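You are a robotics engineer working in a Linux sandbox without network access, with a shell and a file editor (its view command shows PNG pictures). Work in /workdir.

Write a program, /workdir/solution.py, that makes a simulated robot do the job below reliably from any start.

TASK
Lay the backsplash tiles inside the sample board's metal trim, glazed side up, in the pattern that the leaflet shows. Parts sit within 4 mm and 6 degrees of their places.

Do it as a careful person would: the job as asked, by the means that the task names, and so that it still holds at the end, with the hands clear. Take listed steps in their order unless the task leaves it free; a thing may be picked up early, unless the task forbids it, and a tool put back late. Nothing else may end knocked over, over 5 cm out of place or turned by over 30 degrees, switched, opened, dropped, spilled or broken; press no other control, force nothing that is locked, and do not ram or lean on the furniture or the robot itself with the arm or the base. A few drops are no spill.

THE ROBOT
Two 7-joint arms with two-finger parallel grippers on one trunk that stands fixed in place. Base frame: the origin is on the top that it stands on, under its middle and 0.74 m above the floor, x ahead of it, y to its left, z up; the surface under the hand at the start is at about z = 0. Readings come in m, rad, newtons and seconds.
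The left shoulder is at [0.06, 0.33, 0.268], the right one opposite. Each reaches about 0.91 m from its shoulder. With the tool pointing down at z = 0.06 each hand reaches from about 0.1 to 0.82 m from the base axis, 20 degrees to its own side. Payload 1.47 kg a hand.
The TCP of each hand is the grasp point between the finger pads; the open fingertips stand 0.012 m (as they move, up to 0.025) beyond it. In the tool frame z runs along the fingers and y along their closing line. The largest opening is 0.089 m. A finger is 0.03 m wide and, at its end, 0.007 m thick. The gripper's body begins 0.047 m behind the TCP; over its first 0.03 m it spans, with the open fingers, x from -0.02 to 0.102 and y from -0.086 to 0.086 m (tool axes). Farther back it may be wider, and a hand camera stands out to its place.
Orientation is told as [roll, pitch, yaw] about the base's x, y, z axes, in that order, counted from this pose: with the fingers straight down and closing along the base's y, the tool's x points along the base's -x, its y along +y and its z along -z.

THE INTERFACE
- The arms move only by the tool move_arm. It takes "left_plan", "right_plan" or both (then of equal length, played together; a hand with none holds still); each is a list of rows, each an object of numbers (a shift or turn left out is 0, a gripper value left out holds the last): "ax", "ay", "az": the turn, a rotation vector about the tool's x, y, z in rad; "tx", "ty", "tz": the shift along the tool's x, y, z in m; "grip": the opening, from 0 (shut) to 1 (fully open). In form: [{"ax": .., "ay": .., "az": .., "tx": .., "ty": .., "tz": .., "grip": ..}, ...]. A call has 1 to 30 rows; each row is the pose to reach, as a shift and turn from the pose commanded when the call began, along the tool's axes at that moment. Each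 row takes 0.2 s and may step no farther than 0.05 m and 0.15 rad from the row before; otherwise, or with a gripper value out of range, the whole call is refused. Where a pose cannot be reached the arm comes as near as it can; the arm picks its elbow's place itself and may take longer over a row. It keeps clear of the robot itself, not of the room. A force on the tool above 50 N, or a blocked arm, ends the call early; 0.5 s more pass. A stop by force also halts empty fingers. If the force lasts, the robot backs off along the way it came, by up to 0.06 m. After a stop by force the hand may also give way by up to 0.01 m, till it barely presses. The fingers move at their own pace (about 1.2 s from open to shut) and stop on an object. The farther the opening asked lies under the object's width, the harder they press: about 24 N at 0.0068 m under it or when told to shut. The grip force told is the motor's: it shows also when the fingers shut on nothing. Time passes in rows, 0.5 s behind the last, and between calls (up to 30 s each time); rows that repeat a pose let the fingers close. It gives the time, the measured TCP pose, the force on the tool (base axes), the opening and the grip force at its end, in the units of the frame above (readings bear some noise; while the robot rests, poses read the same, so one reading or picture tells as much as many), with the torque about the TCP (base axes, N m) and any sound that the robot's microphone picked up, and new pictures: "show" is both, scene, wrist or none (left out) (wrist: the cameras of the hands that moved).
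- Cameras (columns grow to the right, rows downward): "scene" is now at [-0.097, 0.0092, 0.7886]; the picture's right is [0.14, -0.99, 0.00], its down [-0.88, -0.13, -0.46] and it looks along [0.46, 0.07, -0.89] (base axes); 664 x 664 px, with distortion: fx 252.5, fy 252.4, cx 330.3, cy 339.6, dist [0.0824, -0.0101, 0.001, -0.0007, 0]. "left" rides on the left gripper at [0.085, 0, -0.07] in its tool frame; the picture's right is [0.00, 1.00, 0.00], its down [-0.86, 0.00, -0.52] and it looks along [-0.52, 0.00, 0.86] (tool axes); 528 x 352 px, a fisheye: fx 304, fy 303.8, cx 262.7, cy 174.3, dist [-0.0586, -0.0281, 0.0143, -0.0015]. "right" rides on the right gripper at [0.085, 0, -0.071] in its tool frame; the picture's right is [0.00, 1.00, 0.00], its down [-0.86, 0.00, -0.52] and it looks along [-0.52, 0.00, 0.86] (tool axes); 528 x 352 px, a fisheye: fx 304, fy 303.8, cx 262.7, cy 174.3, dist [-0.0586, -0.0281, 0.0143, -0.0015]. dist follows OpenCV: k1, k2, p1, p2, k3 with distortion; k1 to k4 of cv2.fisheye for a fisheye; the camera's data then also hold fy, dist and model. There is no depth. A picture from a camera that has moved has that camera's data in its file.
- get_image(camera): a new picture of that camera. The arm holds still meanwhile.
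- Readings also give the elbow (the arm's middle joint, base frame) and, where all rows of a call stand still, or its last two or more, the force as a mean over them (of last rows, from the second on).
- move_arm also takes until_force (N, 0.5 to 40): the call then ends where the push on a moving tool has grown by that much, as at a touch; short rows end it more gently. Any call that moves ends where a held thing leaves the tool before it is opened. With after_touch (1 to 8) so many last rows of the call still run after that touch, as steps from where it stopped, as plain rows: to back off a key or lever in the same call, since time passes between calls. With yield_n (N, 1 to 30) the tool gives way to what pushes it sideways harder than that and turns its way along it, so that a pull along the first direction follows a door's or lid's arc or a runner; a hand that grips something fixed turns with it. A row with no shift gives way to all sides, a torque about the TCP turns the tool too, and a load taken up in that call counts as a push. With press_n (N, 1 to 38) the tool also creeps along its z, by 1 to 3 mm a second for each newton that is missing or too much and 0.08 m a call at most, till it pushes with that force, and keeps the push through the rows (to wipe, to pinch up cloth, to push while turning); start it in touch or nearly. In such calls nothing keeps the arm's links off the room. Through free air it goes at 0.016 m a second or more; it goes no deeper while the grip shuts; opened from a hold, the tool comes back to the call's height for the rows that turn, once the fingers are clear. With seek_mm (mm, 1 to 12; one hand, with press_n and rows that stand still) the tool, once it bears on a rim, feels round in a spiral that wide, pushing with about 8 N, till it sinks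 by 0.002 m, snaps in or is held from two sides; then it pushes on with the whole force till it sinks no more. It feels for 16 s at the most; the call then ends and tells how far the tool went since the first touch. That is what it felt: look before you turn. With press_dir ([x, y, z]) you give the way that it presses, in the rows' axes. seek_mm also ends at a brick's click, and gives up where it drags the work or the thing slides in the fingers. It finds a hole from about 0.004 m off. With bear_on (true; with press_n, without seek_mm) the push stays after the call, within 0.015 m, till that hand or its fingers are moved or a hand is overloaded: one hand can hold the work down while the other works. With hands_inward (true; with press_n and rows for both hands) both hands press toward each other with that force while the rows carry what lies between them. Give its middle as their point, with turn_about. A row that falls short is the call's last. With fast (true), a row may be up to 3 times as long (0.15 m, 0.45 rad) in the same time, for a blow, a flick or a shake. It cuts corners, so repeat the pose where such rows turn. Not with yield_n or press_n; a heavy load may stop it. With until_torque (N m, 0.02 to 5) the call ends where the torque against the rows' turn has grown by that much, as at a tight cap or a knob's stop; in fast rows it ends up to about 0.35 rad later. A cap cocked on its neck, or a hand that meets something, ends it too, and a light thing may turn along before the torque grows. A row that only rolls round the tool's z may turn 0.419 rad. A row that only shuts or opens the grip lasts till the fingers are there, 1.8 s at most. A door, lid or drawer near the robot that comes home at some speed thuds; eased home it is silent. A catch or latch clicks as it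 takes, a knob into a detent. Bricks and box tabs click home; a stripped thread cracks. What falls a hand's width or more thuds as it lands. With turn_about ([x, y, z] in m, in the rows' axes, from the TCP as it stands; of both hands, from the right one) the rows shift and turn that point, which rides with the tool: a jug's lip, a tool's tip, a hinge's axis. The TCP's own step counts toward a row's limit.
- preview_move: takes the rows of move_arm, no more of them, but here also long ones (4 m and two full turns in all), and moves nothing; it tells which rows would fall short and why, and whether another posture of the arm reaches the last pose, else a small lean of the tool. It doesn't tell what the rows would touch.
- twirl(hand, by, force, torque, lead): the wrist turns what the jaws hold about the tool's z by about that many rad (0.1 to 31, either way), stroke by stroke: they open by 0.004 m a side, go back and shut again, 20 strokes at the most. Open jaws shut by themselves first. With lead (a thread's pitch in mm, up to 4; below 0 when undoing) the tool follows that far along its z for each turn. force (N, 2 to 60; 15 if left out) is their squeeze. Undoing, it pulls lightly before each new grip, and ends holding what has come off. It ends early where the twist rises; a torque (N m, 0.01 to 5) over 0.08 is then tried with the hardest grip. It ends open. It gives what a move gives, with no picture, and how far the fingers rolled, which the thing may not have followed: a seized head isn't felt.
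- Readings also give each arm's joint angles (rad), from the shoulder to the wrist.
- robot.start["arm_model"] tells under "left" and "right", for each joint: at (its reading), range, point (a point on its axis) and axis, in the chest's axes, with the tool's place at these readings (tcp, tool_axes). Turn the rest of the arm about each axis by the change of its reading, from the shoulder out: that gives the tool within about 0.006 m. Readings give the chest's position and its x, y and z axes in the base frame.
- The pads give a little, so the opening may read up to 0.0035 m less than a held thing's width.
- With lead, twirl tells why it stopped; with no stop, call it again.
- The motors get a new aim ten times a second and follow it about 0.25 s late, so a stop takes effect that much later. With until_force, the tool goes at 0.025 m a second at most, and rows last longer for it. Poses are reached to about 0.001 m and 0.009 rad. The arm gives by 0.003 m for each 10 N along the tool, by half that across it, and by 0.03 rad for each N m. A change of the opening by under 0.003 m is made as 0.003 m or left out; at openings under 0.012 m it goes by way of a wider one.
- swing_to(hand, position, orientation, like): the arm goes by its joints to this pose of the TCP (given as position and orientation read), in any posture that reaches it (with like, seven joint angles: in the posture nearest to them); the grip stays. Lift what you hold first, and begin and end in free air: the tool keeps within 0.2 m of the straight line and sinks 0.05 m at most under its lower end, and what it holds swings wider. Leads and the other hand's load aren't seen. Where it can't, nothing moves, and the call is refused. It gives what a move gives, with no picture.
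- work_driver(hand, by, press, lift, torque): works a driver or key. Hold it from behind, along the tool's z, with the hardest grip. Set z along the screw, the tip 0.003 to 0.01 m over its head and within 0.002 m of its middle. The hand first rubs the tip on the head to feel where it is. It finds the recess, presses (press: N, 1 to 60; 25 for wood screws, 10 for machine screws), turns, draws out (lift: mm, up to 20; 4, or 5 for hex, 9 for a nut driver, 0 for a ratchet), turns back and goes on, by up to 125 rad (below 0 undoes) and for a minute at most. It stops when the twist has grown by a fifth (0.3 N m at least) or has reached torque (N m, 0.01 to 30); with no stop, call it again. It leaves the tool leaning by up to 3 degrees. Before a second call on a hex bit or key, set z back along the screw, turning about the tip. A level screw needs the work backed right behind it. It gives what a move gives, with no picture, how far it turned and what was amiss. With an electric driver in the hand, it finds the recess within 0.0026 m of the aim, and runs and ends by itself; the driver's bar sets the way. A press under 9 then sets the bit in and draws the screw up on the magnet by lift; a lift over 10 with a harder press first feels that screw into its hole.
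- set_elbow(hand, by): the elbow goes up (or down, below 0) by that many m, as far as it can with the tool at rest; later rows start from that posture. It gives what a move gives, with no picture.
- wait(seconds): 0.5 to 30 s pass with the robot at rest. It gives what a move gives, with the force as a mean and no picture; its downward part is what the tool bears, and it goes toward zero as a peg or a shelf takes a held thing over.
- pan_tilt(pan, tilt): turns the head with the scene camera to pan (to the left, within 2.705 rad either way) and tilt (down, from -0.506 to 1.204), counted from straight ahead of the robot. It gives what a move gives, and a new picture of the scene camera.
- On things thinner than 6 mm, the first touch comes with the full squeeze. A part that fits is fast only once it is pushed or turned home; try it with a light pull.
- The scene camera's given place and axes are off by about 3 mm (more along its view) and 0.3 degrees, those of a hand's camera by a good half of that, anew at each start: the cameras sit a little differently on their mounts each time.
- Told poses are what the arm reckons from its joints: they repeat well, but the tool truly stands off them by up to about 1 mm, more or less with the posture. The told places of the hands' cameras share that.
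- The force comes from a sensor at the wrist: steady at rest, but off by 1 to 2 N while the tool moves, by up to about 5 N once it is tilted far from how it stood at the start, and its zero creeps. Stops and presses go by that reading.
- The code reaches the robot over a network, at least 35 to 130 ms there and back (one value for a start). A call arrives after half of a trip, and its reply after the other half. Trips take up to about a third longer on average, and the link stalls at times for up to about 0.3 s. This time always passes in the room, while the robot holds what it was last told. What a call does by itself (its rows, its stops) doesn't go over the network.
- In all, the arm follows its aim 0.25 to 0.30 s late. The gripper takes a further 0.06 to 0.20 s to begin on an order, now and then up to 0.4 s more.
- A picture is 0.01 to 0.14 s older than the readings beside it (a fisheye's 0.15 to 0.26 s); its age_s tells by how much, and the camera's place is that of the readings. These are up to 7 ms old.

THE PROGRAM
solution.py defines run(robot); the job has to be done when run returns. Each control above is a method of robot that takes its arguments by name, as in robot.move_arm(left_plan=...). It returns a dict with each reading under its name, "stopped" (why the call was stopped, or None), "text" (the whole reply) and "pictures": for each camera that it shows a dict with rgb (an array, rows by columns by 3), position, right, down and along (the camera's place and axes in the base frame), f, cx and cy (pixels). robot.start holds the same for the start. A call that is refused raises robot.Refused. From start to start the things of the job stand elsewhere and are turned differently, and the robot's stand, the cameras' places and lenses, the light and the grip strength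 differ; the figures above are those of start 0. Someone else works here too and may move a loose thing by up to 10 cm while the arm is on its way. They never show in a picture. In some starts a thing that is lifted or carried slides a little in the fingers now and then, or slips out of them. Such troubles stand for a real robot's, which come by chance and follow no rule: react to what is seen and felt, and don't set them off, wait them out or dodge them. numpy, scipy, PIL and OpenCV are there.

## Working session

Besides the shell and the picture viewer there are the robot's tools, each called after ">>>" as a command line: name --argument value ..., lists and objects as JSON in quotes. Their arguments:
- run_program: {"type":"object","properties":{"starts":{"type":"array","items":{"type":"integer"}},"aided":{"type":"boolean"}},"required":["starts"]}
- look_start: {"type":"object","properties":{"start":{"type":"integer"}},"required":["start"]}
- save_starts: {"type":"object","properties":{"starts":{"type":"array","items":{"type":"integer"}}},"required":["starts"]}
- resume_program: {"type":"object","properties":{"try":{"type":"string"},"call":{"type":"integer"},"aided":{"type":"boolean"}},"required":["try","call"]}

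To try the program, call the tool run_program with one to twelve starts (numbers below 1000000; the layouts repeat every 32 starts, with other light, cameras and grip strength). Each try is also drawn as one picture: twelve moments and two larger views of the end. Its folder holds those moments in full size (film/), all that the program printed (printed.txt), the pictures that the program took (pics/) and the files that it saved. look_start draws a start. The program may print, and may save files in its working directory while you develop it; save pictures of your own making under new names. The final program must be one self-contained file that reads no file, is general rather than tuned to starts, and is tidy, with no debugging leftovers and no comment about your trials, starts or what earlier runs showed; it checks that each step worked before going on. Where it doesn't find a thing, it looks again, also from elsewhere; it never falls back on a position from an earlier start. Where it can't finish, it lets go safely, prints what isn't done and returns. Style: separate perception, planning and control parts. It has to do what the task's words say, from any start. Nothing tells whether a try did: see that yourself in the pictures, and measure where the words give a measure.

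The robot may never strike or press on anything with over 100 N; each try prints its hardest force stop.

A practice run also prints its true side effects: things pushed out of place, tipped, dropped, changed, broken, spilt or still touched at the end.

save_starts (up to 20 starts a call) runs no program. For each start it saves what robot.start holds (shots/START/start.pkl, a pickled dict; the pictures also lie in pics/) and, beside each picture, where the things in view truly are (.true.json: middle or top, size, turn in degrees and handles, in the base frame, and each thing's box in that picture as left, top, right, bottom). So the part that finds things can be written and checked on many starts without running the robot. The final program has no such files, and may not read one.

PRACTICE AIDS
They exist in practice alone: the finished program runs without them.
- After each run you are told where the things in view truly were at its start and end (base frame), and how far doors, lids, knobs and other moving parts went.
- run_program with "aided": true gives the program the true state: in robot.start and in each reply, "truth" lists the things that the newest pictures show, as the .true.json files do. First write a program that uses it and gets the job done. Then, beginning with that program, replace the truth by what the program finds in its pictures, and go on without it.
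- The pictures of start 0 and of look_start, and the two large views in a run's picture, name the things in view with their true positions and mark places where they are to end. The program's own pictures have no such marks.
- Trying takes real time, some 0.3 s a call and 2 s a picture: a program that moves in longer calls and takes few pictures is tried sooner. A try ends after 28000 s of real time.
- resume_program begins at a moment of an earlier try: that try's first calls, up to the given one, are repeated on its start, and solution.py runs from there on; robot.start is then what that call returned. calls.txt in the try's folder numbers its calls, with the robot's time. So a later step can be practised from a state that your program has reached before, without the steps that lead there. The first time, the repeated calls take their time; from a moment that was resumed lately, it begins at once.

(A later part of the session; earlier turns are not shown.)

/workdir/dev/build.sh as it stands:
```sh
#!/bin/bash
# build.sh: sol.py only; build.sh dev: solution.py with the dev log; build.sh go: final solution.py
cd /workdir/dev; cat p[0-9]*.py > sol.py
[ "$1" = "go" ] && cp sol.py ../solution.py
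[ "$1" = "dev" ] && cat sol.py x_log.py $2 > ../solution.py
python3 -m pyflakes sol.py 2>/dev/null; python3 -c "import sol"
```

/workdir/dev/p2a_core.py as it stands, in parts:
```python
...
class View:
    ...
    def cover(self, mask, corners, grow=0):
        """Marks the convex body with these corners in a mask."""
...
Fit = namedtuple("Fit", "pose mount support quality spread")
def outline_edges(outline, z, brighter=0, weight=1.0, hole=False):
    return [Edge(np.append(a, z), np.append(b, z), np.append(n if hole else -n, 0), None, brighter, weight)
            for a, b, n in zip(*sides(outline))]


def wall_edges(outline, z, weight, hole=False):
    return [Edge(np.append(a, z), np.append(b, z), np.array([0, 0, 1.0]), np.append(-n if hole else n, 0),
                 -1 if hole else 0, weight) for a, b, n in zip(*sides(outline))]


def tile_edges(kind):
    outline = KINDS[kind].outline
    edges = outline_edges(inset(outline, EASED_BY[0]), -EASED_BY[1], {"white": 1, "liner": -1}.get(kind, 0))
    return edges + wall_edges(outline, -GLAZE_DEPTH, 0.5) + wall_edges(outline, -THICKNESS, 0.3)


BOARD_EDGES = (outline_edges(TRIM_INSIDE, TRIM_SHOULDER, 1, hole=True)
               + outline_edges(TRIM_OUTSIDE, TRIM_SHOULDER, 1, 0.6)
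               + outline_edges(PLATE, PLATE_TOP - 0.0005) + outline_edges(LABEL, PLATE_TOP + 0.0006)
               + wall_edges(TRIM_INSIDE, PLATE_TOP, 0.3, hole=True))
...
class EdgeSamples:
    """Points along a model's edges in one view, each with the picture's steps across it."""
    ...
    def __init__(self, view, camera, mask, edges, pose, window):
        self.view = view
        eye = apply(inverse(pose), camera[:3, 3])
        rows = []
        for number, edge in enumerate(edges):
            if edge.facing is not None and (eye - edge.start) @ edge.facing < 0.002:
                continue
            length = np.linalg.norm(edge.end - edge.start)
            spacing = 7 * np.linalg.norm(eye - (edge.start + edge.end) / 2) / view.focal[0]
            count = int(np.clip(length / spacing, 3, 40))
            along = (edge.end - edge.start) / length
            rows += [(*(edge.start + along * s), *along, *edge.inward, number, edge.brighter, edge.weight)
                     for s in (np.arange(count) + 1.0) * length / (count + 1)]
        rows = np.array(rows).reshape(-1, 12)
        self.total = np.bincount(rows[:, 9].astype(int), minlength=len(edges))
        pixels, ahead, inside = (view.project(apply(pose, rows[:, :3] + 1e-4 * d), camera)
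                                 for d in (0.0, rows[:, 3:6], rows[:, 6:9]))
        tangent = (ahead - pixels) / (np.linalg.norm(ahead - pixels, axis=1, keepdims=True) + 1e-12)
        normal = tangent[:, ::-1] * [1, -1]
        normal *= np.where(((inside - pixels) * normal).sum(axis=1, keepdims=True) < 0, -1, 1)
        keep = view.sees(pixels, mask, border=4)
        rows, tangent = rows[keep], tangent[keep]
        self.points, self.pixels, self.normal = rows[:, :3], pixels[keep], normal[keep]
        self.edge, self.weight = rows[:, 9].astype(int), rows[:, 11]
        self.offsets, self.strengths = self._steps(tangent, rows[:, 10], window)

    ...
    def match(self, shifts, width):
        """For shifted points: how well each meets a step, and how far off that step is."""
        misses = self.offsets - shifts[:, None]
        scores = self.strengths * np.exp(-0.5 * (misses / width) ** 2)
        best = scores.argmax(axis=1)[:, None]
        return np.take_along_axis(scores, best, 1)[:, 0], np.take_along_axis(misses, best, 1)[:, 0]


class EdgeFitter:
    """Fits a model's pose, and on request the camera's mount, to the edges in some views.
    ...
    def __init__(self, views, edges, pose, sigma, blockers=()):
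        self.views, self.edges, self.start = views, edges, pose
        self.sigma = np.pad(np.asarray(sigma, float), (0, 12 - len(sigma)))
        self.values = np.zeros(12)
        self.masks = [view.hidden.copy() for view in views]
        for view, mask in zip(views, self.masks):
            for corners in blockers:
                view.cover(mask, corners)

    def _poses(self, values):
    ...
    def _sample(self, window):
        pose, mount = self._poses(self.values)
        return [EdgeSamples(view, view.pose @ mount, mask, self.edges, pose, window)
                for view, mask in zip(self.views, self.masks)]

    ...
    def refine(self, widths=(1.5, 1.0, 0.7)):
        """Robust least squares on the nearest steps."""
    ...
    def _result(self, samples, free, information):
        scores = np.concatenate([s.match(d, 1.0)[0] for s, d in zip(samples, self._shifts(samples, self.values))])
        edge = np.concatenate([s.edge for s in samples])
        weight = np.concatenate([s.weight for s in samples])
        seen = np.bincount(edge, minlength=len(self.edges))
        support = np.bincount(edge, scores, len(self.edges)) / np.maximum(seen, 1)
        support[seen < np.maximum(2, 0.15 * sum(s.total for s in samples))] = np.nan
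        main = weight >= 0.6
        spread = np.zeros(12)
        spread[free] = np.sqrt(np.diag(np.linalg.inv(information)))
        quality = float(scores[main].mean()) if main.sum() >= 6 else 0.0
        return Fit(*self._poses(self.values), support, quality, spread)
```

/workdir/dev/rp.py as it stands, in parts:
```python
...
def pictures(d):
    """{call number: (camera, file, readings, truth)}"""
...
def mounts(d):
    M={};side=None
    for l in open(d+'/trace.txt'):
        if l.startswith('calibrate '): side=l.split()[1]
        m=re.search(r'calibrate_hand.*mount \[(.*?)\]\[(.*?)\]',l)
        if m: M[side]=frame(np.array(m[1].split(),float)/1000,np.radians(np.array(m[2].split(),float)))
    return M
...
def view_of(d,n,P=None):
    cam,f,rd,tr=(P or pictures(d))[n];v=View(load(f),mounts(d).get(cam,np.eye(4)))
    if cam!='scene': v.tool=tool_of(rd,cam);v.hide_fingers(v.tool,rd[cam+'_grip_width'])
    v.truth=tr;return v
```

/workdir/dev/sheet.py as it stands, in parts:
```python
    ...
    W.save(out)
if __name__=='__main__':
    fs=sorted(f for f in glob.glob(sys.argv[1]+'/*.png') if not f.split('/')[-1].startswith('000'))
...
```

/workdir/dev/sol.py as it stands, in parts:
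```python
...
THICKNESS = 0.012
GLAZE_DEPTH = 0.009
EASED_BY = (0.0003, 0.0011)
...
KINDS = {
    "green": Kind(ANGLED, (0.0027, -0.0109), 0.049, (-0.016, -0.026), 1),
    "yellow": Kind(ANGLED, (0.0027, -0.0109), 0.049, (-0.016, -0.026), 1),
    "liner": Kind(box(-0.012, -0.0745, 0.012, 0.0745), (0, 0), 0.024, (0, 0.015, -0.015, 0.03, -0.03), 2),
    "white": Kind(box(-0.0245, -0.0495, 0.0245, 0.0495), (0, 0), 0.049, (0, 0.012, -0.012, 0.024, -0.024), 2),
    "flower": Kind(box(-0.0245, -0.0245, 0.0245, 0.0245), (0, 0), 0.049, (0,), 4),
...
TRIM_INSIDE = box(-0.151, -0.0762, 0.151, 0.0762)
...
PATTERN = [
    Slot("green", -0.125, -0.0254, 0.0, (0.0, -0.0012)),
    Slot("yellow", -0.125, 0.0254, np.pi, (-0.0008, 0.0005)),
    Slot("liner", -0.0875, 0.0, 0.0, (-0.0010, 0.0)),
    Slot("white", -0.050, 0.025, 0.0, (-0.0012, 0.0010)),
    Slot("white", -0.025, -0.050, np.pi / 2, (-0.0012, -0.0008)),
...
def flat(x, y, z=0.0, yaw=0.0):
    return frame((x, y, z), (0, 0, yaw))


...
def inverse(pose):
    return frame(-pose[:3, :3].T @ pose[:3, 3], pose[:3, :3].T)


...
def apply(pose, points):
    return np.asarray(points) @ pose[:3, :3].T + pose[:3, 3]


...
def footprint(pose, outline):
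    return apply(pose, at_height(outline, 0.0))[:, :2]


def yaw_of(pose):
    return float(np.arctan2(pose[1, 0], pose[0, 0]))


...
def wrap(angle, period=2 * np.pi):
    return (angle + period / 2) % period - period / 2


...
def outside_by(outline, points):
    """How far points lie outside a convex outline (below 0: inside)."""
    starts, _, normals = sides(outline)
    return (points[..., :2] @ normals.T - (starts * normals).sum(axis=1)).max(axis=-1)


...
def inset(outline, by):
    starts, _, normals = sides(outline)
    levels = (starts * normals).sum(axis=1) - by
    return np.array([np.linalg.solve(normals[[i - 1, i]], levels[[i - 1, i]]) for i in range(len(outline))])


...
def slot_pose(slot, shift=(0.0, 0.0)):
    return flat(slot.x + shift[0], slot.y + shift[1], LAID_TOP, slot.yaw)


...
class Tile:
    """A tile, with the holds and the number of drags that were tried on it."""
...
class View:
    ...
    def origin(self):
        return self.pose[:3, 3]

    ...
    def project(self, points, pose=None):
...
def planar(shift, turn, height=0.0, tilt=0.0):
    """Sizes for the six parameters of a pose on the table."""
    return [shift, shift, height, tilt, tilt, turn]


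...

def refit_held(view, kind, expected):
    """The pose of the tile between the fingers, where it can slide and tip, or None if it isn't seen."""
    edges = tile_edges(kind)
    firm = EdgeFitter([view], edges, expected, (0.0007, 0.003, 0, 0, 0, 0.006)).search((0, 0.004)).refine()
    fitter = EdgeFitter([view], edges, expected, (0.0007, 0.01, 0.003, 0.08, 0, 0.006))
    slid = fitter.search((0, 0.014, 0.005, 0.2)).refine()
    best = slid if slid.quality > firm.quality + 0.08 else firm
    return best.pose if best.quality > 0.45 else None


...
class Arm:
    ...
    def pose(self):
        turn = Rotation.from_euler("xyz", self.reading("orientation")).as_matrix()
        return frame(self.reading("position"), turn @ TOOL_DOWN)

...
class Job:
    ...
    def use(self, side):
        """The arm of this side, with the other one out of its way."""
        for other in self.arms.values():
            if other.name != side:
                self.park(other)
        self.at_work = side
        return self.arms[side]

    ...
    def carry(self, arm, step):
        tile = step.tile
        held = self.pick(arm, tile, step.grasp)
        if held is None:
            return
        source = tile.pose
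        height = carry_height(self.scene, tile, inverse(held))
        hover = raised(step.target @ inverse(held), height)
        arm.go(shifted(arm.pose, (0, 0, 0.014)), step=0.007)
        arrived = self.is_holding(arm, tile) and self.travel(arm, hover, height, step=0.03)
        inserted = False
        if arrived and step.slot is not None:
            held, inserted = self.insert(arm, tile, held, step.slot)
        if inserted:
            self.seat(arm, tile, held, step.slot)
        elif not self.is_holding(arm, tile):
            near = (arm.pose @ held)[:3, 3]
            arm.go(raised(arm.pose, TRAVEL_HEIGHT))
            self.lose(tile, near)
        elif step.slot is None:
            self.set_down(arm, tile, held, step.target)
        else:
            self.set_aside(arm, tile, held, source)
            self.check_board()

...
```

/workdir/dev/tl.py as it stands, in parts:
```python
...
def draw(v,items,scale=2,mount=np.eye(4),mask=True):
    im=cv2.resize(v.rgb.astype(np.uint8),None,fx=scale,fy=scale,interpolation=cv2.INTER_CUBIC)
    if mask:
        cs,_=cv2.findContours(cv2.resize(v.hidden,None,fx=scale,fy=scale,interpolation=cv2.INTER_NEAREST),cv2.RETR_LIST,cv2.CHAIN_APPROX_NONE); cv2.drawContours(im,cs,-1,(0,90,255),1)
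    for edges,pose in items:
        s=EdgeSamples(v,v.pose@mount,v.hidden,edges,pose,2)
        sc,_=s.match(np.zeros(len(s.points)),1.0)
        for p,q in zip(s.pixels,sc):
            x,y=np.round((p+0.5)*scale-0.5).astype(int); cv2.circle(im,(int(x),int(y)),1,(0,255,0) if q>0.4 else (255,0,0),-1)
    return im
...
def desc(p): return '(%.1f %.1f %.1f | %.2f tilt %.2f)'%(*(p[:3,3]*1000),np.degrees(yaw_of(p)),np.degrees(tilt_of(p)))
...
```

View /workdir/pics/z.png

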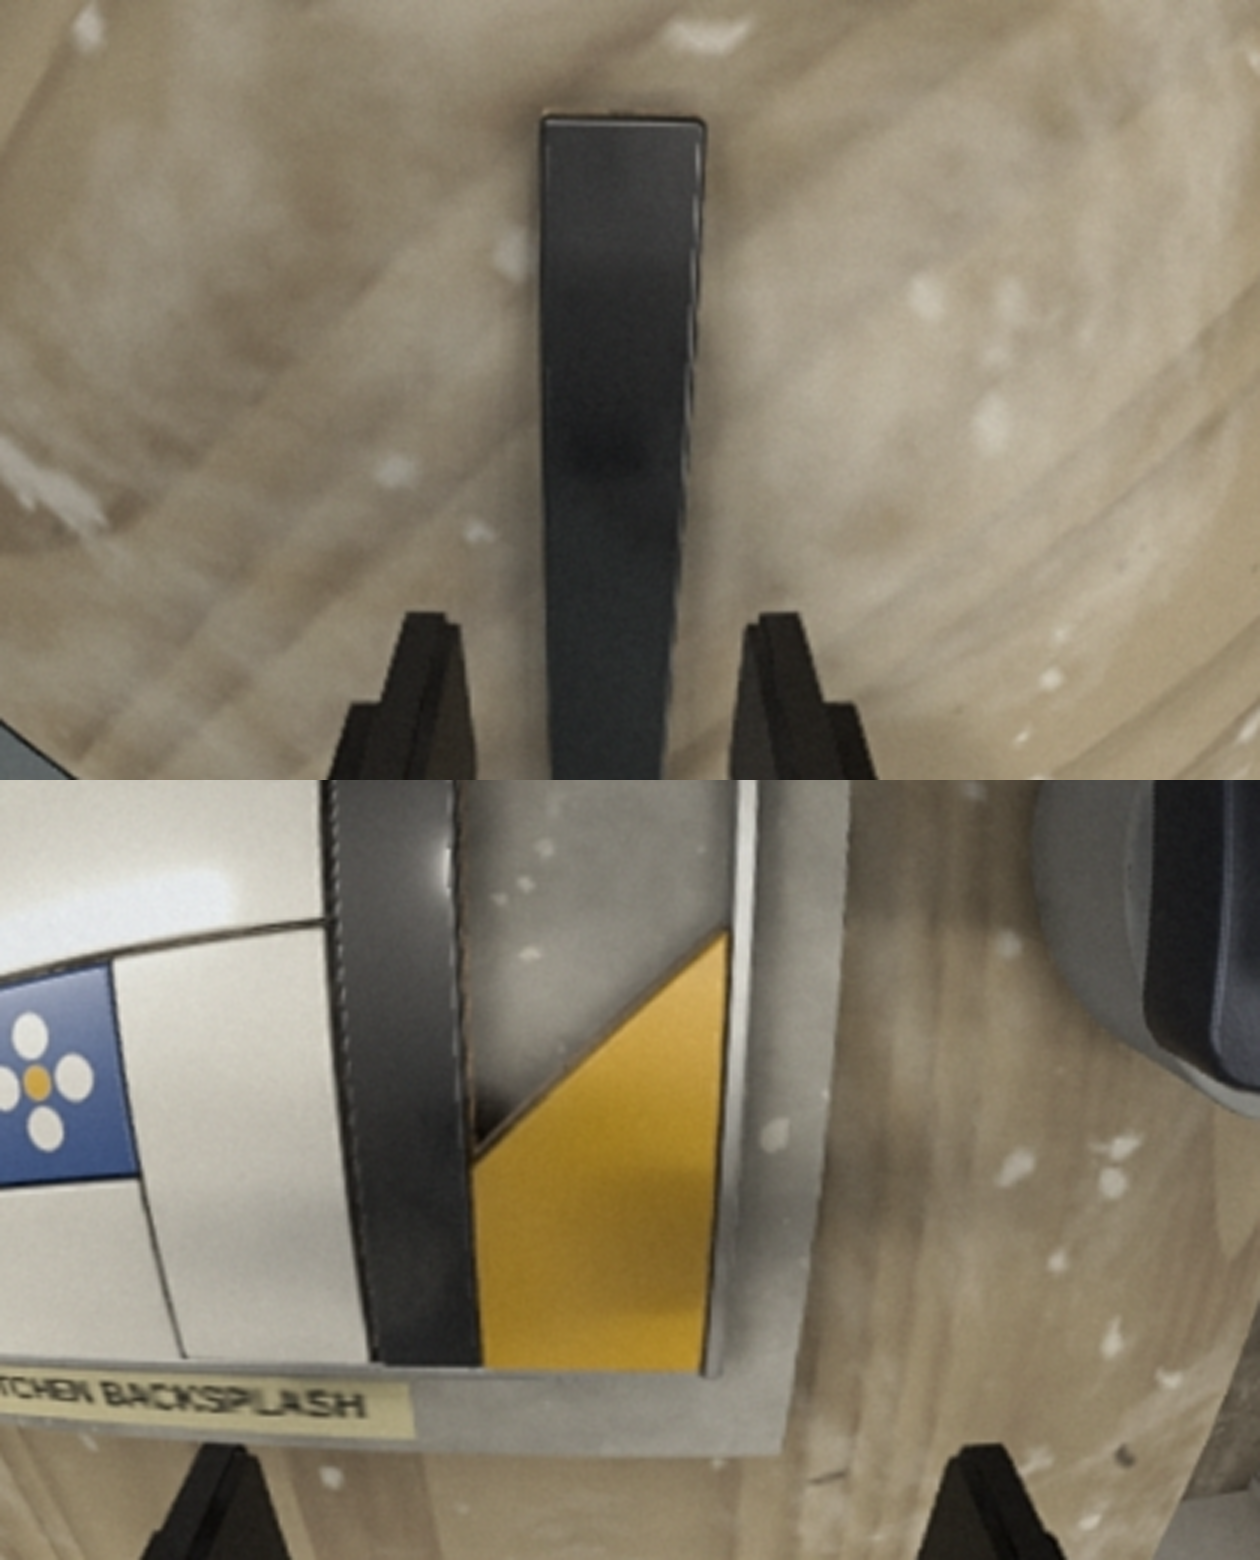

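```bash
cd /workdir/dev; python3 - <<'E'
import re
s=open('p2a_core.py').read()
s=s.replace('''        self.views, self.edges, self.start = views, edges, pose
        self.sigma = np.pad(np.asarray(sigma, float), (0, 12 - len(sigma)))
        self.values = np.zeros(12)
        self.masks = [view.hidden.copy() for view in views]
        for view, mask in zip(views, self.masks):
            for corners in blockers:
                view.cover(mask, corners)
''','''        self.edges, self.start, self.parts = [], pose, []
        self.sigma = np.pad(np.asarray(sigma, float), (0, 12 - len(sigma)))
        self.values = np.zeros(12)
        self.add(views, edges, blockers)

    def add(self, views, edges, blockers):
        """Adds edges to the model. They aren't looked for behind the blockers, which are given by their corners."""
        for view in views:
            mask = view.hidden.copy()
            for corners in blockers:
                view.cover(mask, corners, 2)
            self.parts.append((view, mask, list(enumerate(edges, len(self.edges)))))
        self.edges += edges
        return self
''')
s=s.replace('''        return [EdgeSamples(view, view.pose @ mount, mask, self.edges, pose, window)
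                for view, mask in zip(self.views, self.masks)]''','''        return [EdgeSamples(view, view.pose @ mount, mask, edges, pose, window) for view, mask, edges in self.parts]''')
s=s.replace("for number, edge in enumerate(edges):\n            if edge.facing","for number, edge in edges:\n            if edge.facing")
s=s.replace("        self.total = np.bincount(rows[:, 9].astype(int), minlength=len(edges))\n","        self.tried = rows[:, 9].astype(int)\n")
s=s.replace("        support[seen < np.maximum(2, 0.15 * sum(s.total for s in samples))] = np.nan\n","        tried = np.bincount(np.concatenate([s.tried for s in samples]), minlength=len(self.edges))\n        support[seen < np.maximum(2, 0.15 * tried)] = np.nan\n")
s=s.replace('''def tile_edges(kind):
    outline = KINDS[kind].outline
    edges = outline_edges(inset(outline, EASED_BY[0]), -EASED_BY[1], {"white": 1, "liner": -1}.get(kind, 0))
    return edges + wall_edges(outline, -GLAZE_DEPTH, 0.5) + wall_edges(outline, -THICKNESS, 0.3)
''','''def face_edges(kind, brighter, pose=np.eye(4)):
    return outline_edges(footprint(pose, inset(KINDS[kind].outline, EASED_BY[0])), pose[2, 3] - EASED_BY[1], brighter)


def tile_edges(kind):
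    outline = KINDS[kind].outline
    walls = wall_edges(outline, -GLAZE_DEPTH, 0.5) + wall_edges(outline, -THICKNESS, 0.3)
    return face_edges(kind, {"white": 1, "liner": -1}.get(kind, 0)) + walls
''')
open('p2a_core.py','w').write(s)
s=open('tl.py').read().replace("v.hidden,edges,","v.hidden,list(enumerate(edges)),");open('tl.py','w').write(s)
E
./build.sh; cat > t13.py <<'E'
from rp import *
import sys
def P4(s):
    x,y,z,yaw=map(float,re.match(r'\((\S+) (\S+) (\S+) \| (\S+?)[ )]',s).groups());return flat(x/1000,y/1000,z/1000,np.radians(yaw))
def events(d):
    """(what, call, slot, side, pose)"""
    L=open(d+'/trace.txt').read().splitlines();E=[];A={};ctx=None
    for i,l in enumerate(L):
        s=l.strip()
        if s.startswith('calibrate '): side=s.split()[1]
        if s.startswith('calibrate_hand'): A[side]=P4(s[s.index('Fit(')+3:])
        if s.startswith('fill '): slot=int(s.split()[1])
        if s.startswith(('insert','seat','drag','check_board','pick','set_','lose')): ctx=s.split()[0]
        if ' picture ' in s and ctx in('insert','seat'):
            n=int(s.split()[0][1:]);nx=L[i+1].strip()
            if nx.startswith('refit_held'):
                a,b=nx[nx.index('('):].split(' -> ');E.append(('hover' if ctx=='insert' else 'bottom',n,slot,s.split()[2],P4(a),b))
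            else:
                u=L[i+2].strip();E.append(('after',n,slot,s.split()[2],P4(u[u.index('('):]),P4(nx[nx.index('('):])))
    return E,A
if __name__=='__main__':
  for d in sys.argv[1:]:
    P=pictures(d);E,A=events(d);laid={};H={}
    for what,n,slot,side,p,b in E:
        if what!='after' or slot in laid: continue
        v=view_of(d,n,P);laid[slot]=inverse(b)@p;H[slot]=[laid[slot]]
        T=[Tile(PATTERN[k].kind,A[side]@q) for k,q in laid.items()]
        f=EdgeFitter([v],BOARD_EDGES,A[side],planar(0.001,0.003,0.0005,0.002),[t.corners for t in T]).refine((2.5,1.5,1,0.7))
        print(slot,side[0],desc(inverse(A[side])@f.pose),'q%.2f'%f.quality,f.spread[:3]*1000)
        for k,q in laid.items():
            kind=PATTERN[k].kind
            g=EdgeFitter([v],face_edges(kind,-1 if kind=='liner' else 1),f.pose@q,planar(0.001,0.02)).refine((2,1.5,1,0.7))
            if g.quality>0.45 and np.isnan(g.support).sum()<=1: H[k].append(inverse(f.pose)@g.pose)
    for k,h in H.items():
        print(k,PATTERN[k].kind[:3],' '.join('%.1f,%.1f,%.1f'%(*((q-slot_pose(PATTERN[k]))[:2,3]*1000),np.degrees(wrap(yaw_of(q)-PATTERN[k].yaw,np.pi/2)))+(' |' if i==0 else '') for i,q in enumerate(h)))
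E
python3 t13.py ../keep/r11/0 ../keep/r11/2
```

```text
0 r (0.0 0.4 -0.2 | 0.07 tilt 0.07) q0.73 [0.08 0.09 0.16]
1 r (-0.2 0.4 0.1 | 0.02 tilt 0.09) q0.72 [0.11 0.16 0.24]
2 r (-0.4 0.1 0.1 | 0.09 tilt 0.06) q0.71 [0.14 0.06 0.14]
3 l (0.3 -0.3 0.1 | -0.02 tilt 0.07) q0.80 [0.21 0.07 0.11]
4 r (0.2 -0.2 0.0 | 0.03 tilt 0.02) q0.74 [0.25 0.06 0.15]
5 l (0.2 -0.6 -0.5 | 0.11 tilt 0.03) q0.78 [0.2  0.07 0.12]
6 l (-0.7 -0.6 -0.6 | 0.10 tilt 0.01) q0.81 [0.36 0.07 0.16]
7 r (0.3 -0.0 0.1 | 0.08 tilt 0.09) q0.77 [0.14 0.06 0.14]
8 l (0.2 -0.7 -0.2 | 0.10 tilt 0.04) q0.82 [0.11 0.09 0.22]
9 l (0.7 -0.2 -0.4 | -0.03 tilt 0.02) q0.76 [0.1  0.28 0.31]
0 gre -0.2,-1.0,-0.0 | 1.7,-0.4,-0.7 1.8,-0.5,-1.0 1.7,-0.2,-0.2 0.6,-1.3,-0.3 1.2,-0.3,-0.4 0.4,-0.7,-0.4 0.0,-1.0,0.1 0.8,-0.3,-0.3 0.3,-0.7,-0.4
1 yel -0.3,0.7,-0.1 | 0.7,-0.0,0.0 0.9,0.4,-0.1 0.1,-0.7,0.4 0.5,-0.1,-0.3 -0.3,-0.4,-0.0 -0.6,-0.2,-0.5 0.1,0.0,-0.2 -0.2,0.0,-0.0
2 lin 1.0,-0.2,0.1 | 1.0,0.8,-1.0 2.2,-1.1,0.7 0.7,-1.5,1.8 1.2,-1.6,0.2 2.6,1.5,-0.1 -1.1,0.2,-0.0 2.1,-1.2,-0.4 2.5,-0.1,-0.7
3 whi 0.9,0.9,-0.0 | 1.8,0.4,0.4 2.2,0.9,0.5 1.4,0.6,0.1 0.8,0.5,0.6 1.1,0.8,0.7 0.7,0.6,0.4 0.9,0.3,0.6
4 whi 1.1,-0.9,0.1 | 0.9,-0.5,0.2 0.2,-0.8,0.2 0.2,-0.8,0.2 0.2,-0.4,0.2 -0.3,-0.7,0.1 -0.2,-0.9,0.2
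5 flo 0.8,-0.4,0.1 | 0.1,-0.6,0.1 0.1,-0.8,-0.1 1.6,0.1,0.1 -0.3,-0.6,-0.1 -0.2,-1.0,0.2
6 whi 0.7,0.7,0.0 | 0.3,0.6,-0.1 0.9,1.0,0.2 0.2,0.5,0.2 0.1,0.4,0.3
7 whi 0.2,0.4,0.0 | 0.2,0.5,0.1 -0.0,0.2,-0.0 -0.0,-0.1,0.0
8 lin 0.3,-0.1,-0.1 | 0.9,-1.5,-0.1 1.6,-0.4,0.1
9 yel 0.5,-1.2,-0.3 | 0.0,-1.1,-0.1
0 r (-0.1 -0.4 -0.4 | -0.03 tilt 0.08) q0.77 [0.08 0.19 0.26]
1 l (-0.7 0.0 0.2 | -0.12 tilt 0.02) q0.72 [0.1  0.13 0.21]
2 l (-0.5 -0.2 0.2 | -0.10 tilt 0.02) q0.69 [0.14 0.08 0.16]
3 l (-0.2 0.1 0.5 | -0.06 tilt 0.05) q0.73 [0.21 0.08 0.12]
4 l (-0.4 -0.5 0.6 | -0.10 tilt 0.06) q0.71 [0.25 0.06 0.15]
5 l (-0.1 -0.3 0.1 | -0.07 tilt 0.05) q0.75 [0.3  0.08 0.11]
6 l (0.2 0.2 -0.0 | -0.08 tilt 0.05) q0.73 [0.36 0.08 0.16]
7 r (-0.7 -1.1 -0.0 | 0.00 tilt 0.18) q0.79 [0.13 0.06 0.13]
8 r (-0.3 -0.2 -0.2 | -0.01 tilt 0.12) q0.79 [0.11 0.07 0.19]
9 r (0.4 0.0 -0.3 | -0.15 tilt 0.06) q0.83 [0.09 0.27 0.32]
10 l (0.1 0.2 0.1 | 0.03 tilt 0.02) q0.75 [0.12 0.35 0.41]
0 gre 0.3,-0.8,0.1 | 0.7,-0.9,-0.4 -0.4,-2.2,0.5 -0.0,-1.4,0.4 -0.2,-1.5,0.3 -0.5,-1.6,0.1 -0.2,-0.5,0.2 -0.1,-0.3,0.1 0.2,-0.2,0.1 0.5,-0.5,0.2
1 yel -0.5,0.1,0.0 | -0.5,0.6,0.2 -0.8,0.8,0.1 -0.9,0.7,0.2 -1.6,0.7,-0.2 -1.0,0.9,-0.0 -1.3,0.8,0.1 -0.6,0.8,-0.2 -0.4,0.4,-0.3
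2 lin 0.4,0.2,0.1 | 2.0,0.1,1.2 -0.0,0.5,-1.3 1.1,0.2,0.6 -1.6,0.1,0.6 -1.6,1.5,1.1 -1.0,1.3,0.6 -1.0,-0.0,0.5 2.6,-0.2,-0.0 2.1,-0.1,0.1
3 whi 1.6,0.4,-0.2 | 2.2,0.7,-0.1 2.6,1.1,0.2 1.7,0.8,-0.3 1.2,0.7,0.1 1.8,1.1,0.1 1.7,1.0,0.0 1.2,0.6,0.3 0.6,0.8,0.5
4 whi 1.9,-1.0,-0.2 | 2.4,0.6,-1.1 1.8,0.5,-1.0 1.9,0.1,-0.9 1.6,0.6,-0.8 1.4,0.4,-0.9 1.1,0.3,-0.8 0.6,0.3,-0.5
5 flo 0.8,-0.0,-0.1 | 1.6,0.3,-1.5 1.6,0.0,-1.0 0.8,0.6,-0.6 0.8,0.4,-0.8 0.4,0.1,-0.3 -0.2,0.2,-0.0
6 whi 1.1,0.5,0.0 | 1.3,0.5,-0.1 1.7,0.9,0.0 1.2,0.6,0.2 1.2,0.4,-0.0 0.2,0.5,-0.1
7 whi 1.4,-0.7,0.1 | 1.4,-0.7,0.2 1.2,-0.8,0.2 1.1,-0.8,0.4 0.5,-0.8,0.3
8 lin 0.6,0.0,-0.1 | 1.1,-0.4,-0.6 -0.4,0.4,0.1 -1.2,0.1,0.3
9 yel 0.7,-0.4,-0.2 | 0.2,-0.9,-0.1 0.2,-1.0,0.0
10 gre -0.4,-0.5,-0.3 | 0.5,0.2,-0.2
```

```bash
cd /workdir/dev; cat > t14.py <<'E'
from t13 import *
import matplotlib; matplotlib.use('Agg'); import matplotlib.pyplot as plt
R=[]
for d in sys.argv[1:]:
    P=pictures(d);E,A=events(d);laid={};obs=[]
    for what,n,slot,side,p,b in E:
        if what!='after' or slot in laid: continue
        v=view_of(d,n,P);laid[slot]=inverse(b)@p
        T=[Tile(PATTERN[k].kind,A[side]@q) for k,q in laid.items()]
        f=EdgeFitter([v],BOARD_EDGES,A[side],planar(0.001,0.003,0.0005,0.002),[t.corners for t in T]).refine((2.5,1.5,1,0.7))
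        v.pose=inverse(f.pose)@v.pose;obs.append((v,set(laid)))
    for k,q in laid.items():
        kind=PATTERN[k].kind
        if kind=='liner': continue
        V=[(v,s) for v,s in obs if k in s and np.linalg.norm(v.origin[:2]-q[:2,3])<0.2]
        ed=face_edges(kind,1);g=EdgeFitter([v for v,_ in V],ed,q,planar(0.002,0.04)).refine((2.5,2,1.5,1.5))
        for v,st in V:
            s=EdgeSamples(v,v.pose,v.hidden,list(enumerate(ed)),g.pose,4)
            if not len(s.points): continue
            sc,mi=s.match(np.zeros(len(s.points)),2.5)
            inw=np.array([ed[e].inward for e in s.edge])
            gain=((v.project(apply(g.pose,s.points+1e-3*inw))-s.pixels)*s.normal).sum(1)
            eye=apply(inverse(g.pose),v.origin);tan=-((eye-s.points)*inw).sum(1)/eye[2]
            outp=apply(g.pose,s.points-0.004*inw)
            nb=np.any([outside_by(footprint(laid[j],KINDS[PATTERN[j].kind].outline),outp)<0 for j in st if j!=k]+[outp[:,0]>9],axis=0)
            trim=outside_by(TRIM_INSIDE,outp)>0
            for e in range(4):
                for c,m in enumerate((~nb&~trim,nb,trim)):
                    kk=(s.edge==e)&m&(sc>0.3)
                    if kk.sum()>3: R.append((list(KINDS).index(kind),c,np.median(tan[kk]),np.median(mi[kk]/gain[kk])))
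R=np.array(R);fig,ax=plt.subplots(2,2,figsize=(11,8))
for a,k in zip(ax.flat,(0,1,3,4)):
    for c,col in enumerate('rgb'):
        r=R[(R[:,0]==k)&(R[:,1]==c)];a.plot(r[:,2],r[:,3],col+'o',label=('free','joint','trim')[c])
    a.set_title(list(KINDS)[k]);a.grid();a.set_ylim(-2,2)
ax[0,0].legend();plt.savefig('/workdir/pics/z.png',dpi=80)
E
python3 t14.py ../keep/r11/0 ../keep/r11/2
```

```text
Traceback (most recent call last):
  File "/workdir/dev/t14.py", line 2, in <module>
    import matplotlib; matplotlib.use('Agg'); import matplotlib.pyplot as plt
    ^^^^^^^^^^^^^^^^^
ModuleNotFoundError: No module named 'matplotlib'
```

View /workdir/pics/z.png

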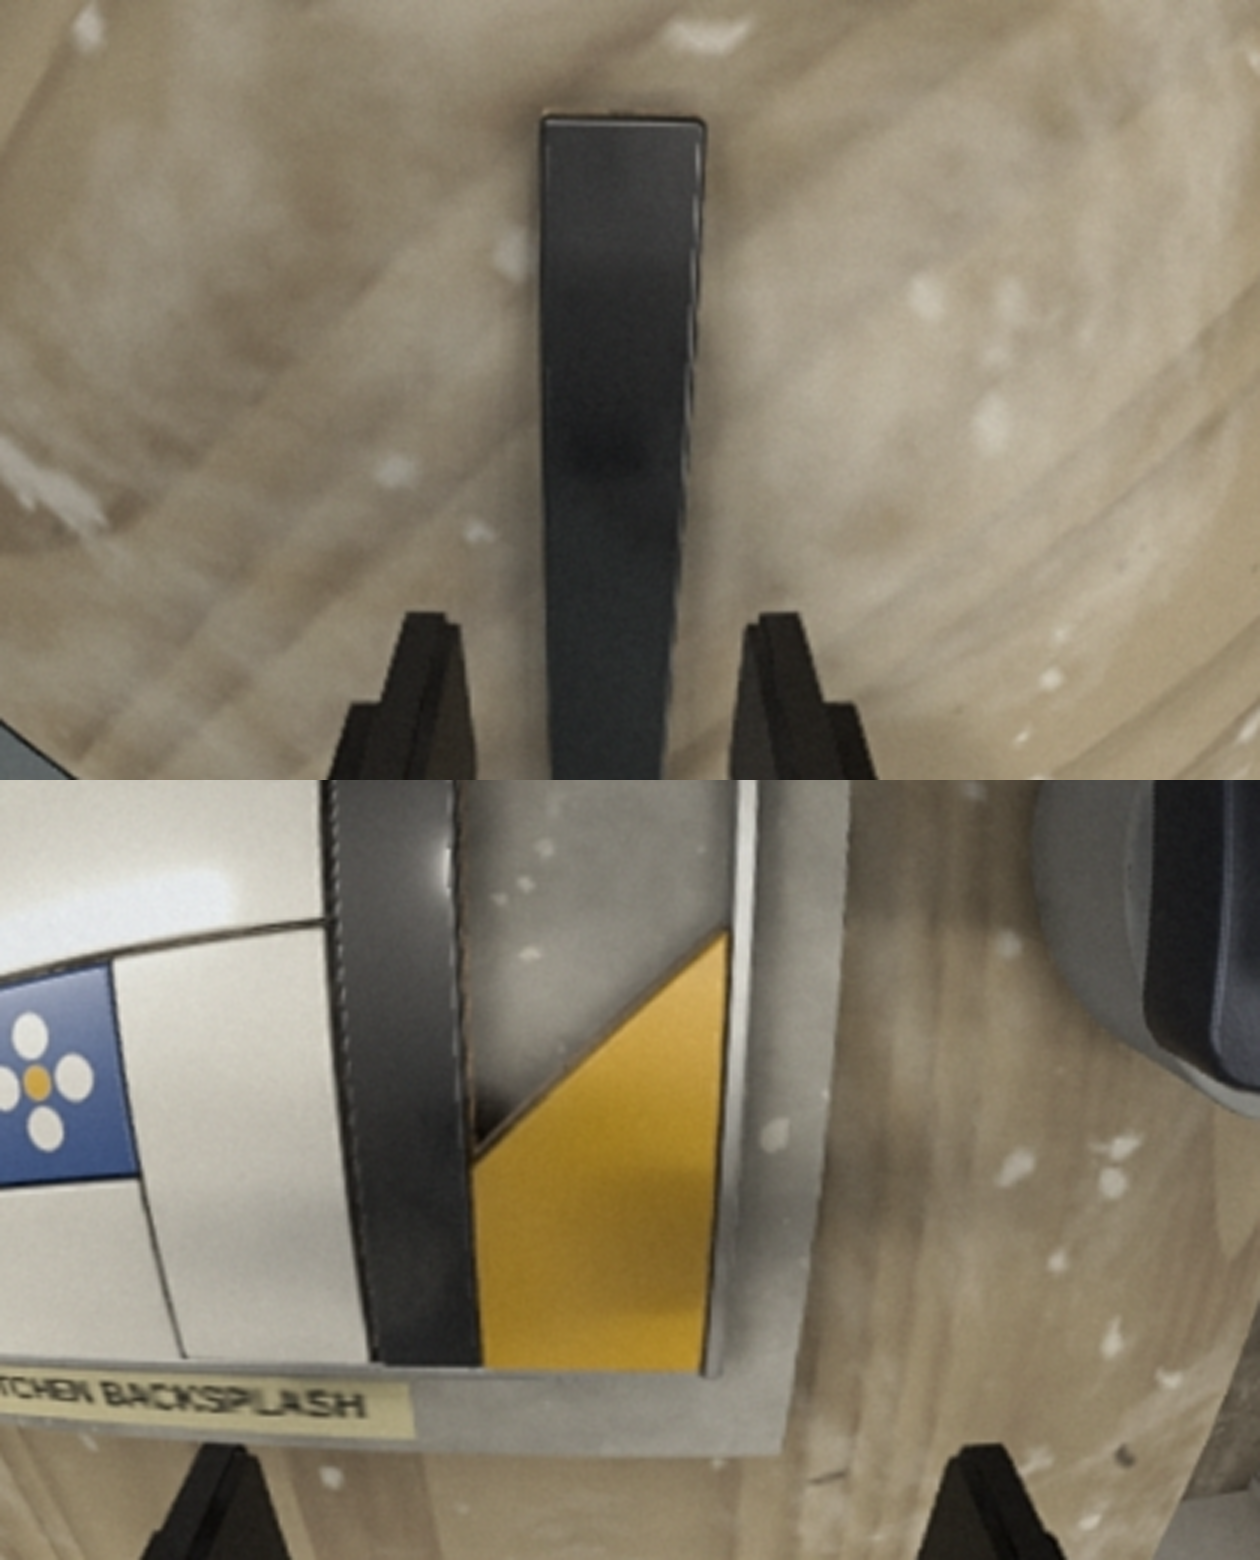

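```bash
cd /workdir/dev; sed -i '/matplotlib/d; /^R=np.array(R);fig/,$d' t14.py; cat >> t14.py <<'E'
R=np.array(R)
for k in (0,1,3,4):
    for c in range(3):
        r=R[(R[:,0]==k)&(R[:,1]==c)];o=[]
        for a,b in ((-3,-0.6),(-0.6,-0.2),(-0.2,0.2),(0.2,0.6),(0.6,3)):
            x=r[(r[:,2]>a)&(r[:,2]<=b),3];o.append('%5.2f±%.2f(%2d)'%(np.median(x),x.std(),len(x)) if len(x) else ' '*14)
        print(list(KINDS)[k][:5],('free ','joint','trim ')[c],*o)
E
python3 t14.py ../keep/r11/0 ../keep/r11/2
```

```text
green free                  0.24±0.00( 1) -0.19±0.28( 5)                              
green joint -0.58±0.39( 2) -0.14±0.11( 3)  0.07±0.34(10) -0.09±0.42( 4)  0.72±0.70( 3)
green trim  -0.73±0.40( 9)  0.55±0.28( 2)  0.49±0.34( 7)  0.11±0.11( 2)               
yello free                                 0.03±0.36( 4)                              
yello joint                -0.37±0.00( 1) -0.08±0.30(13)  0.22±0.16( 5)  0.76±0.00( 1)
yello trim  -0.30±0.40( 9)  0.32±0.05( 2)  0.05±0.18( 7)  0.13±0.21( 3)               
white free  -0.53±0.13( 4) -0.70±0.07( 2) -0.20±0.19(13)  0.05±0.09( 4) -0.01±0.00( 1)
white joint -0.11±0.46(32) -0.11±0.39(16)  0.09±0.17(25)  0.25±0.27(23)  0.65±0.44(16)
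white trim  -0.36±0.81(17)  0.17±0.28( 4)  0.06±0.21(14)  0.09±0.12( 4)               
flowe free                                -0.36±0.21( 2) -0.30±0.29( 4)               
flowe joint -0.27±0.63(13)  0.04±0.24( 7)  0.07±0.70( 9)  0.32±0.22( 6)  0.16±0.05( 3)
flowe trim                                                                            
```

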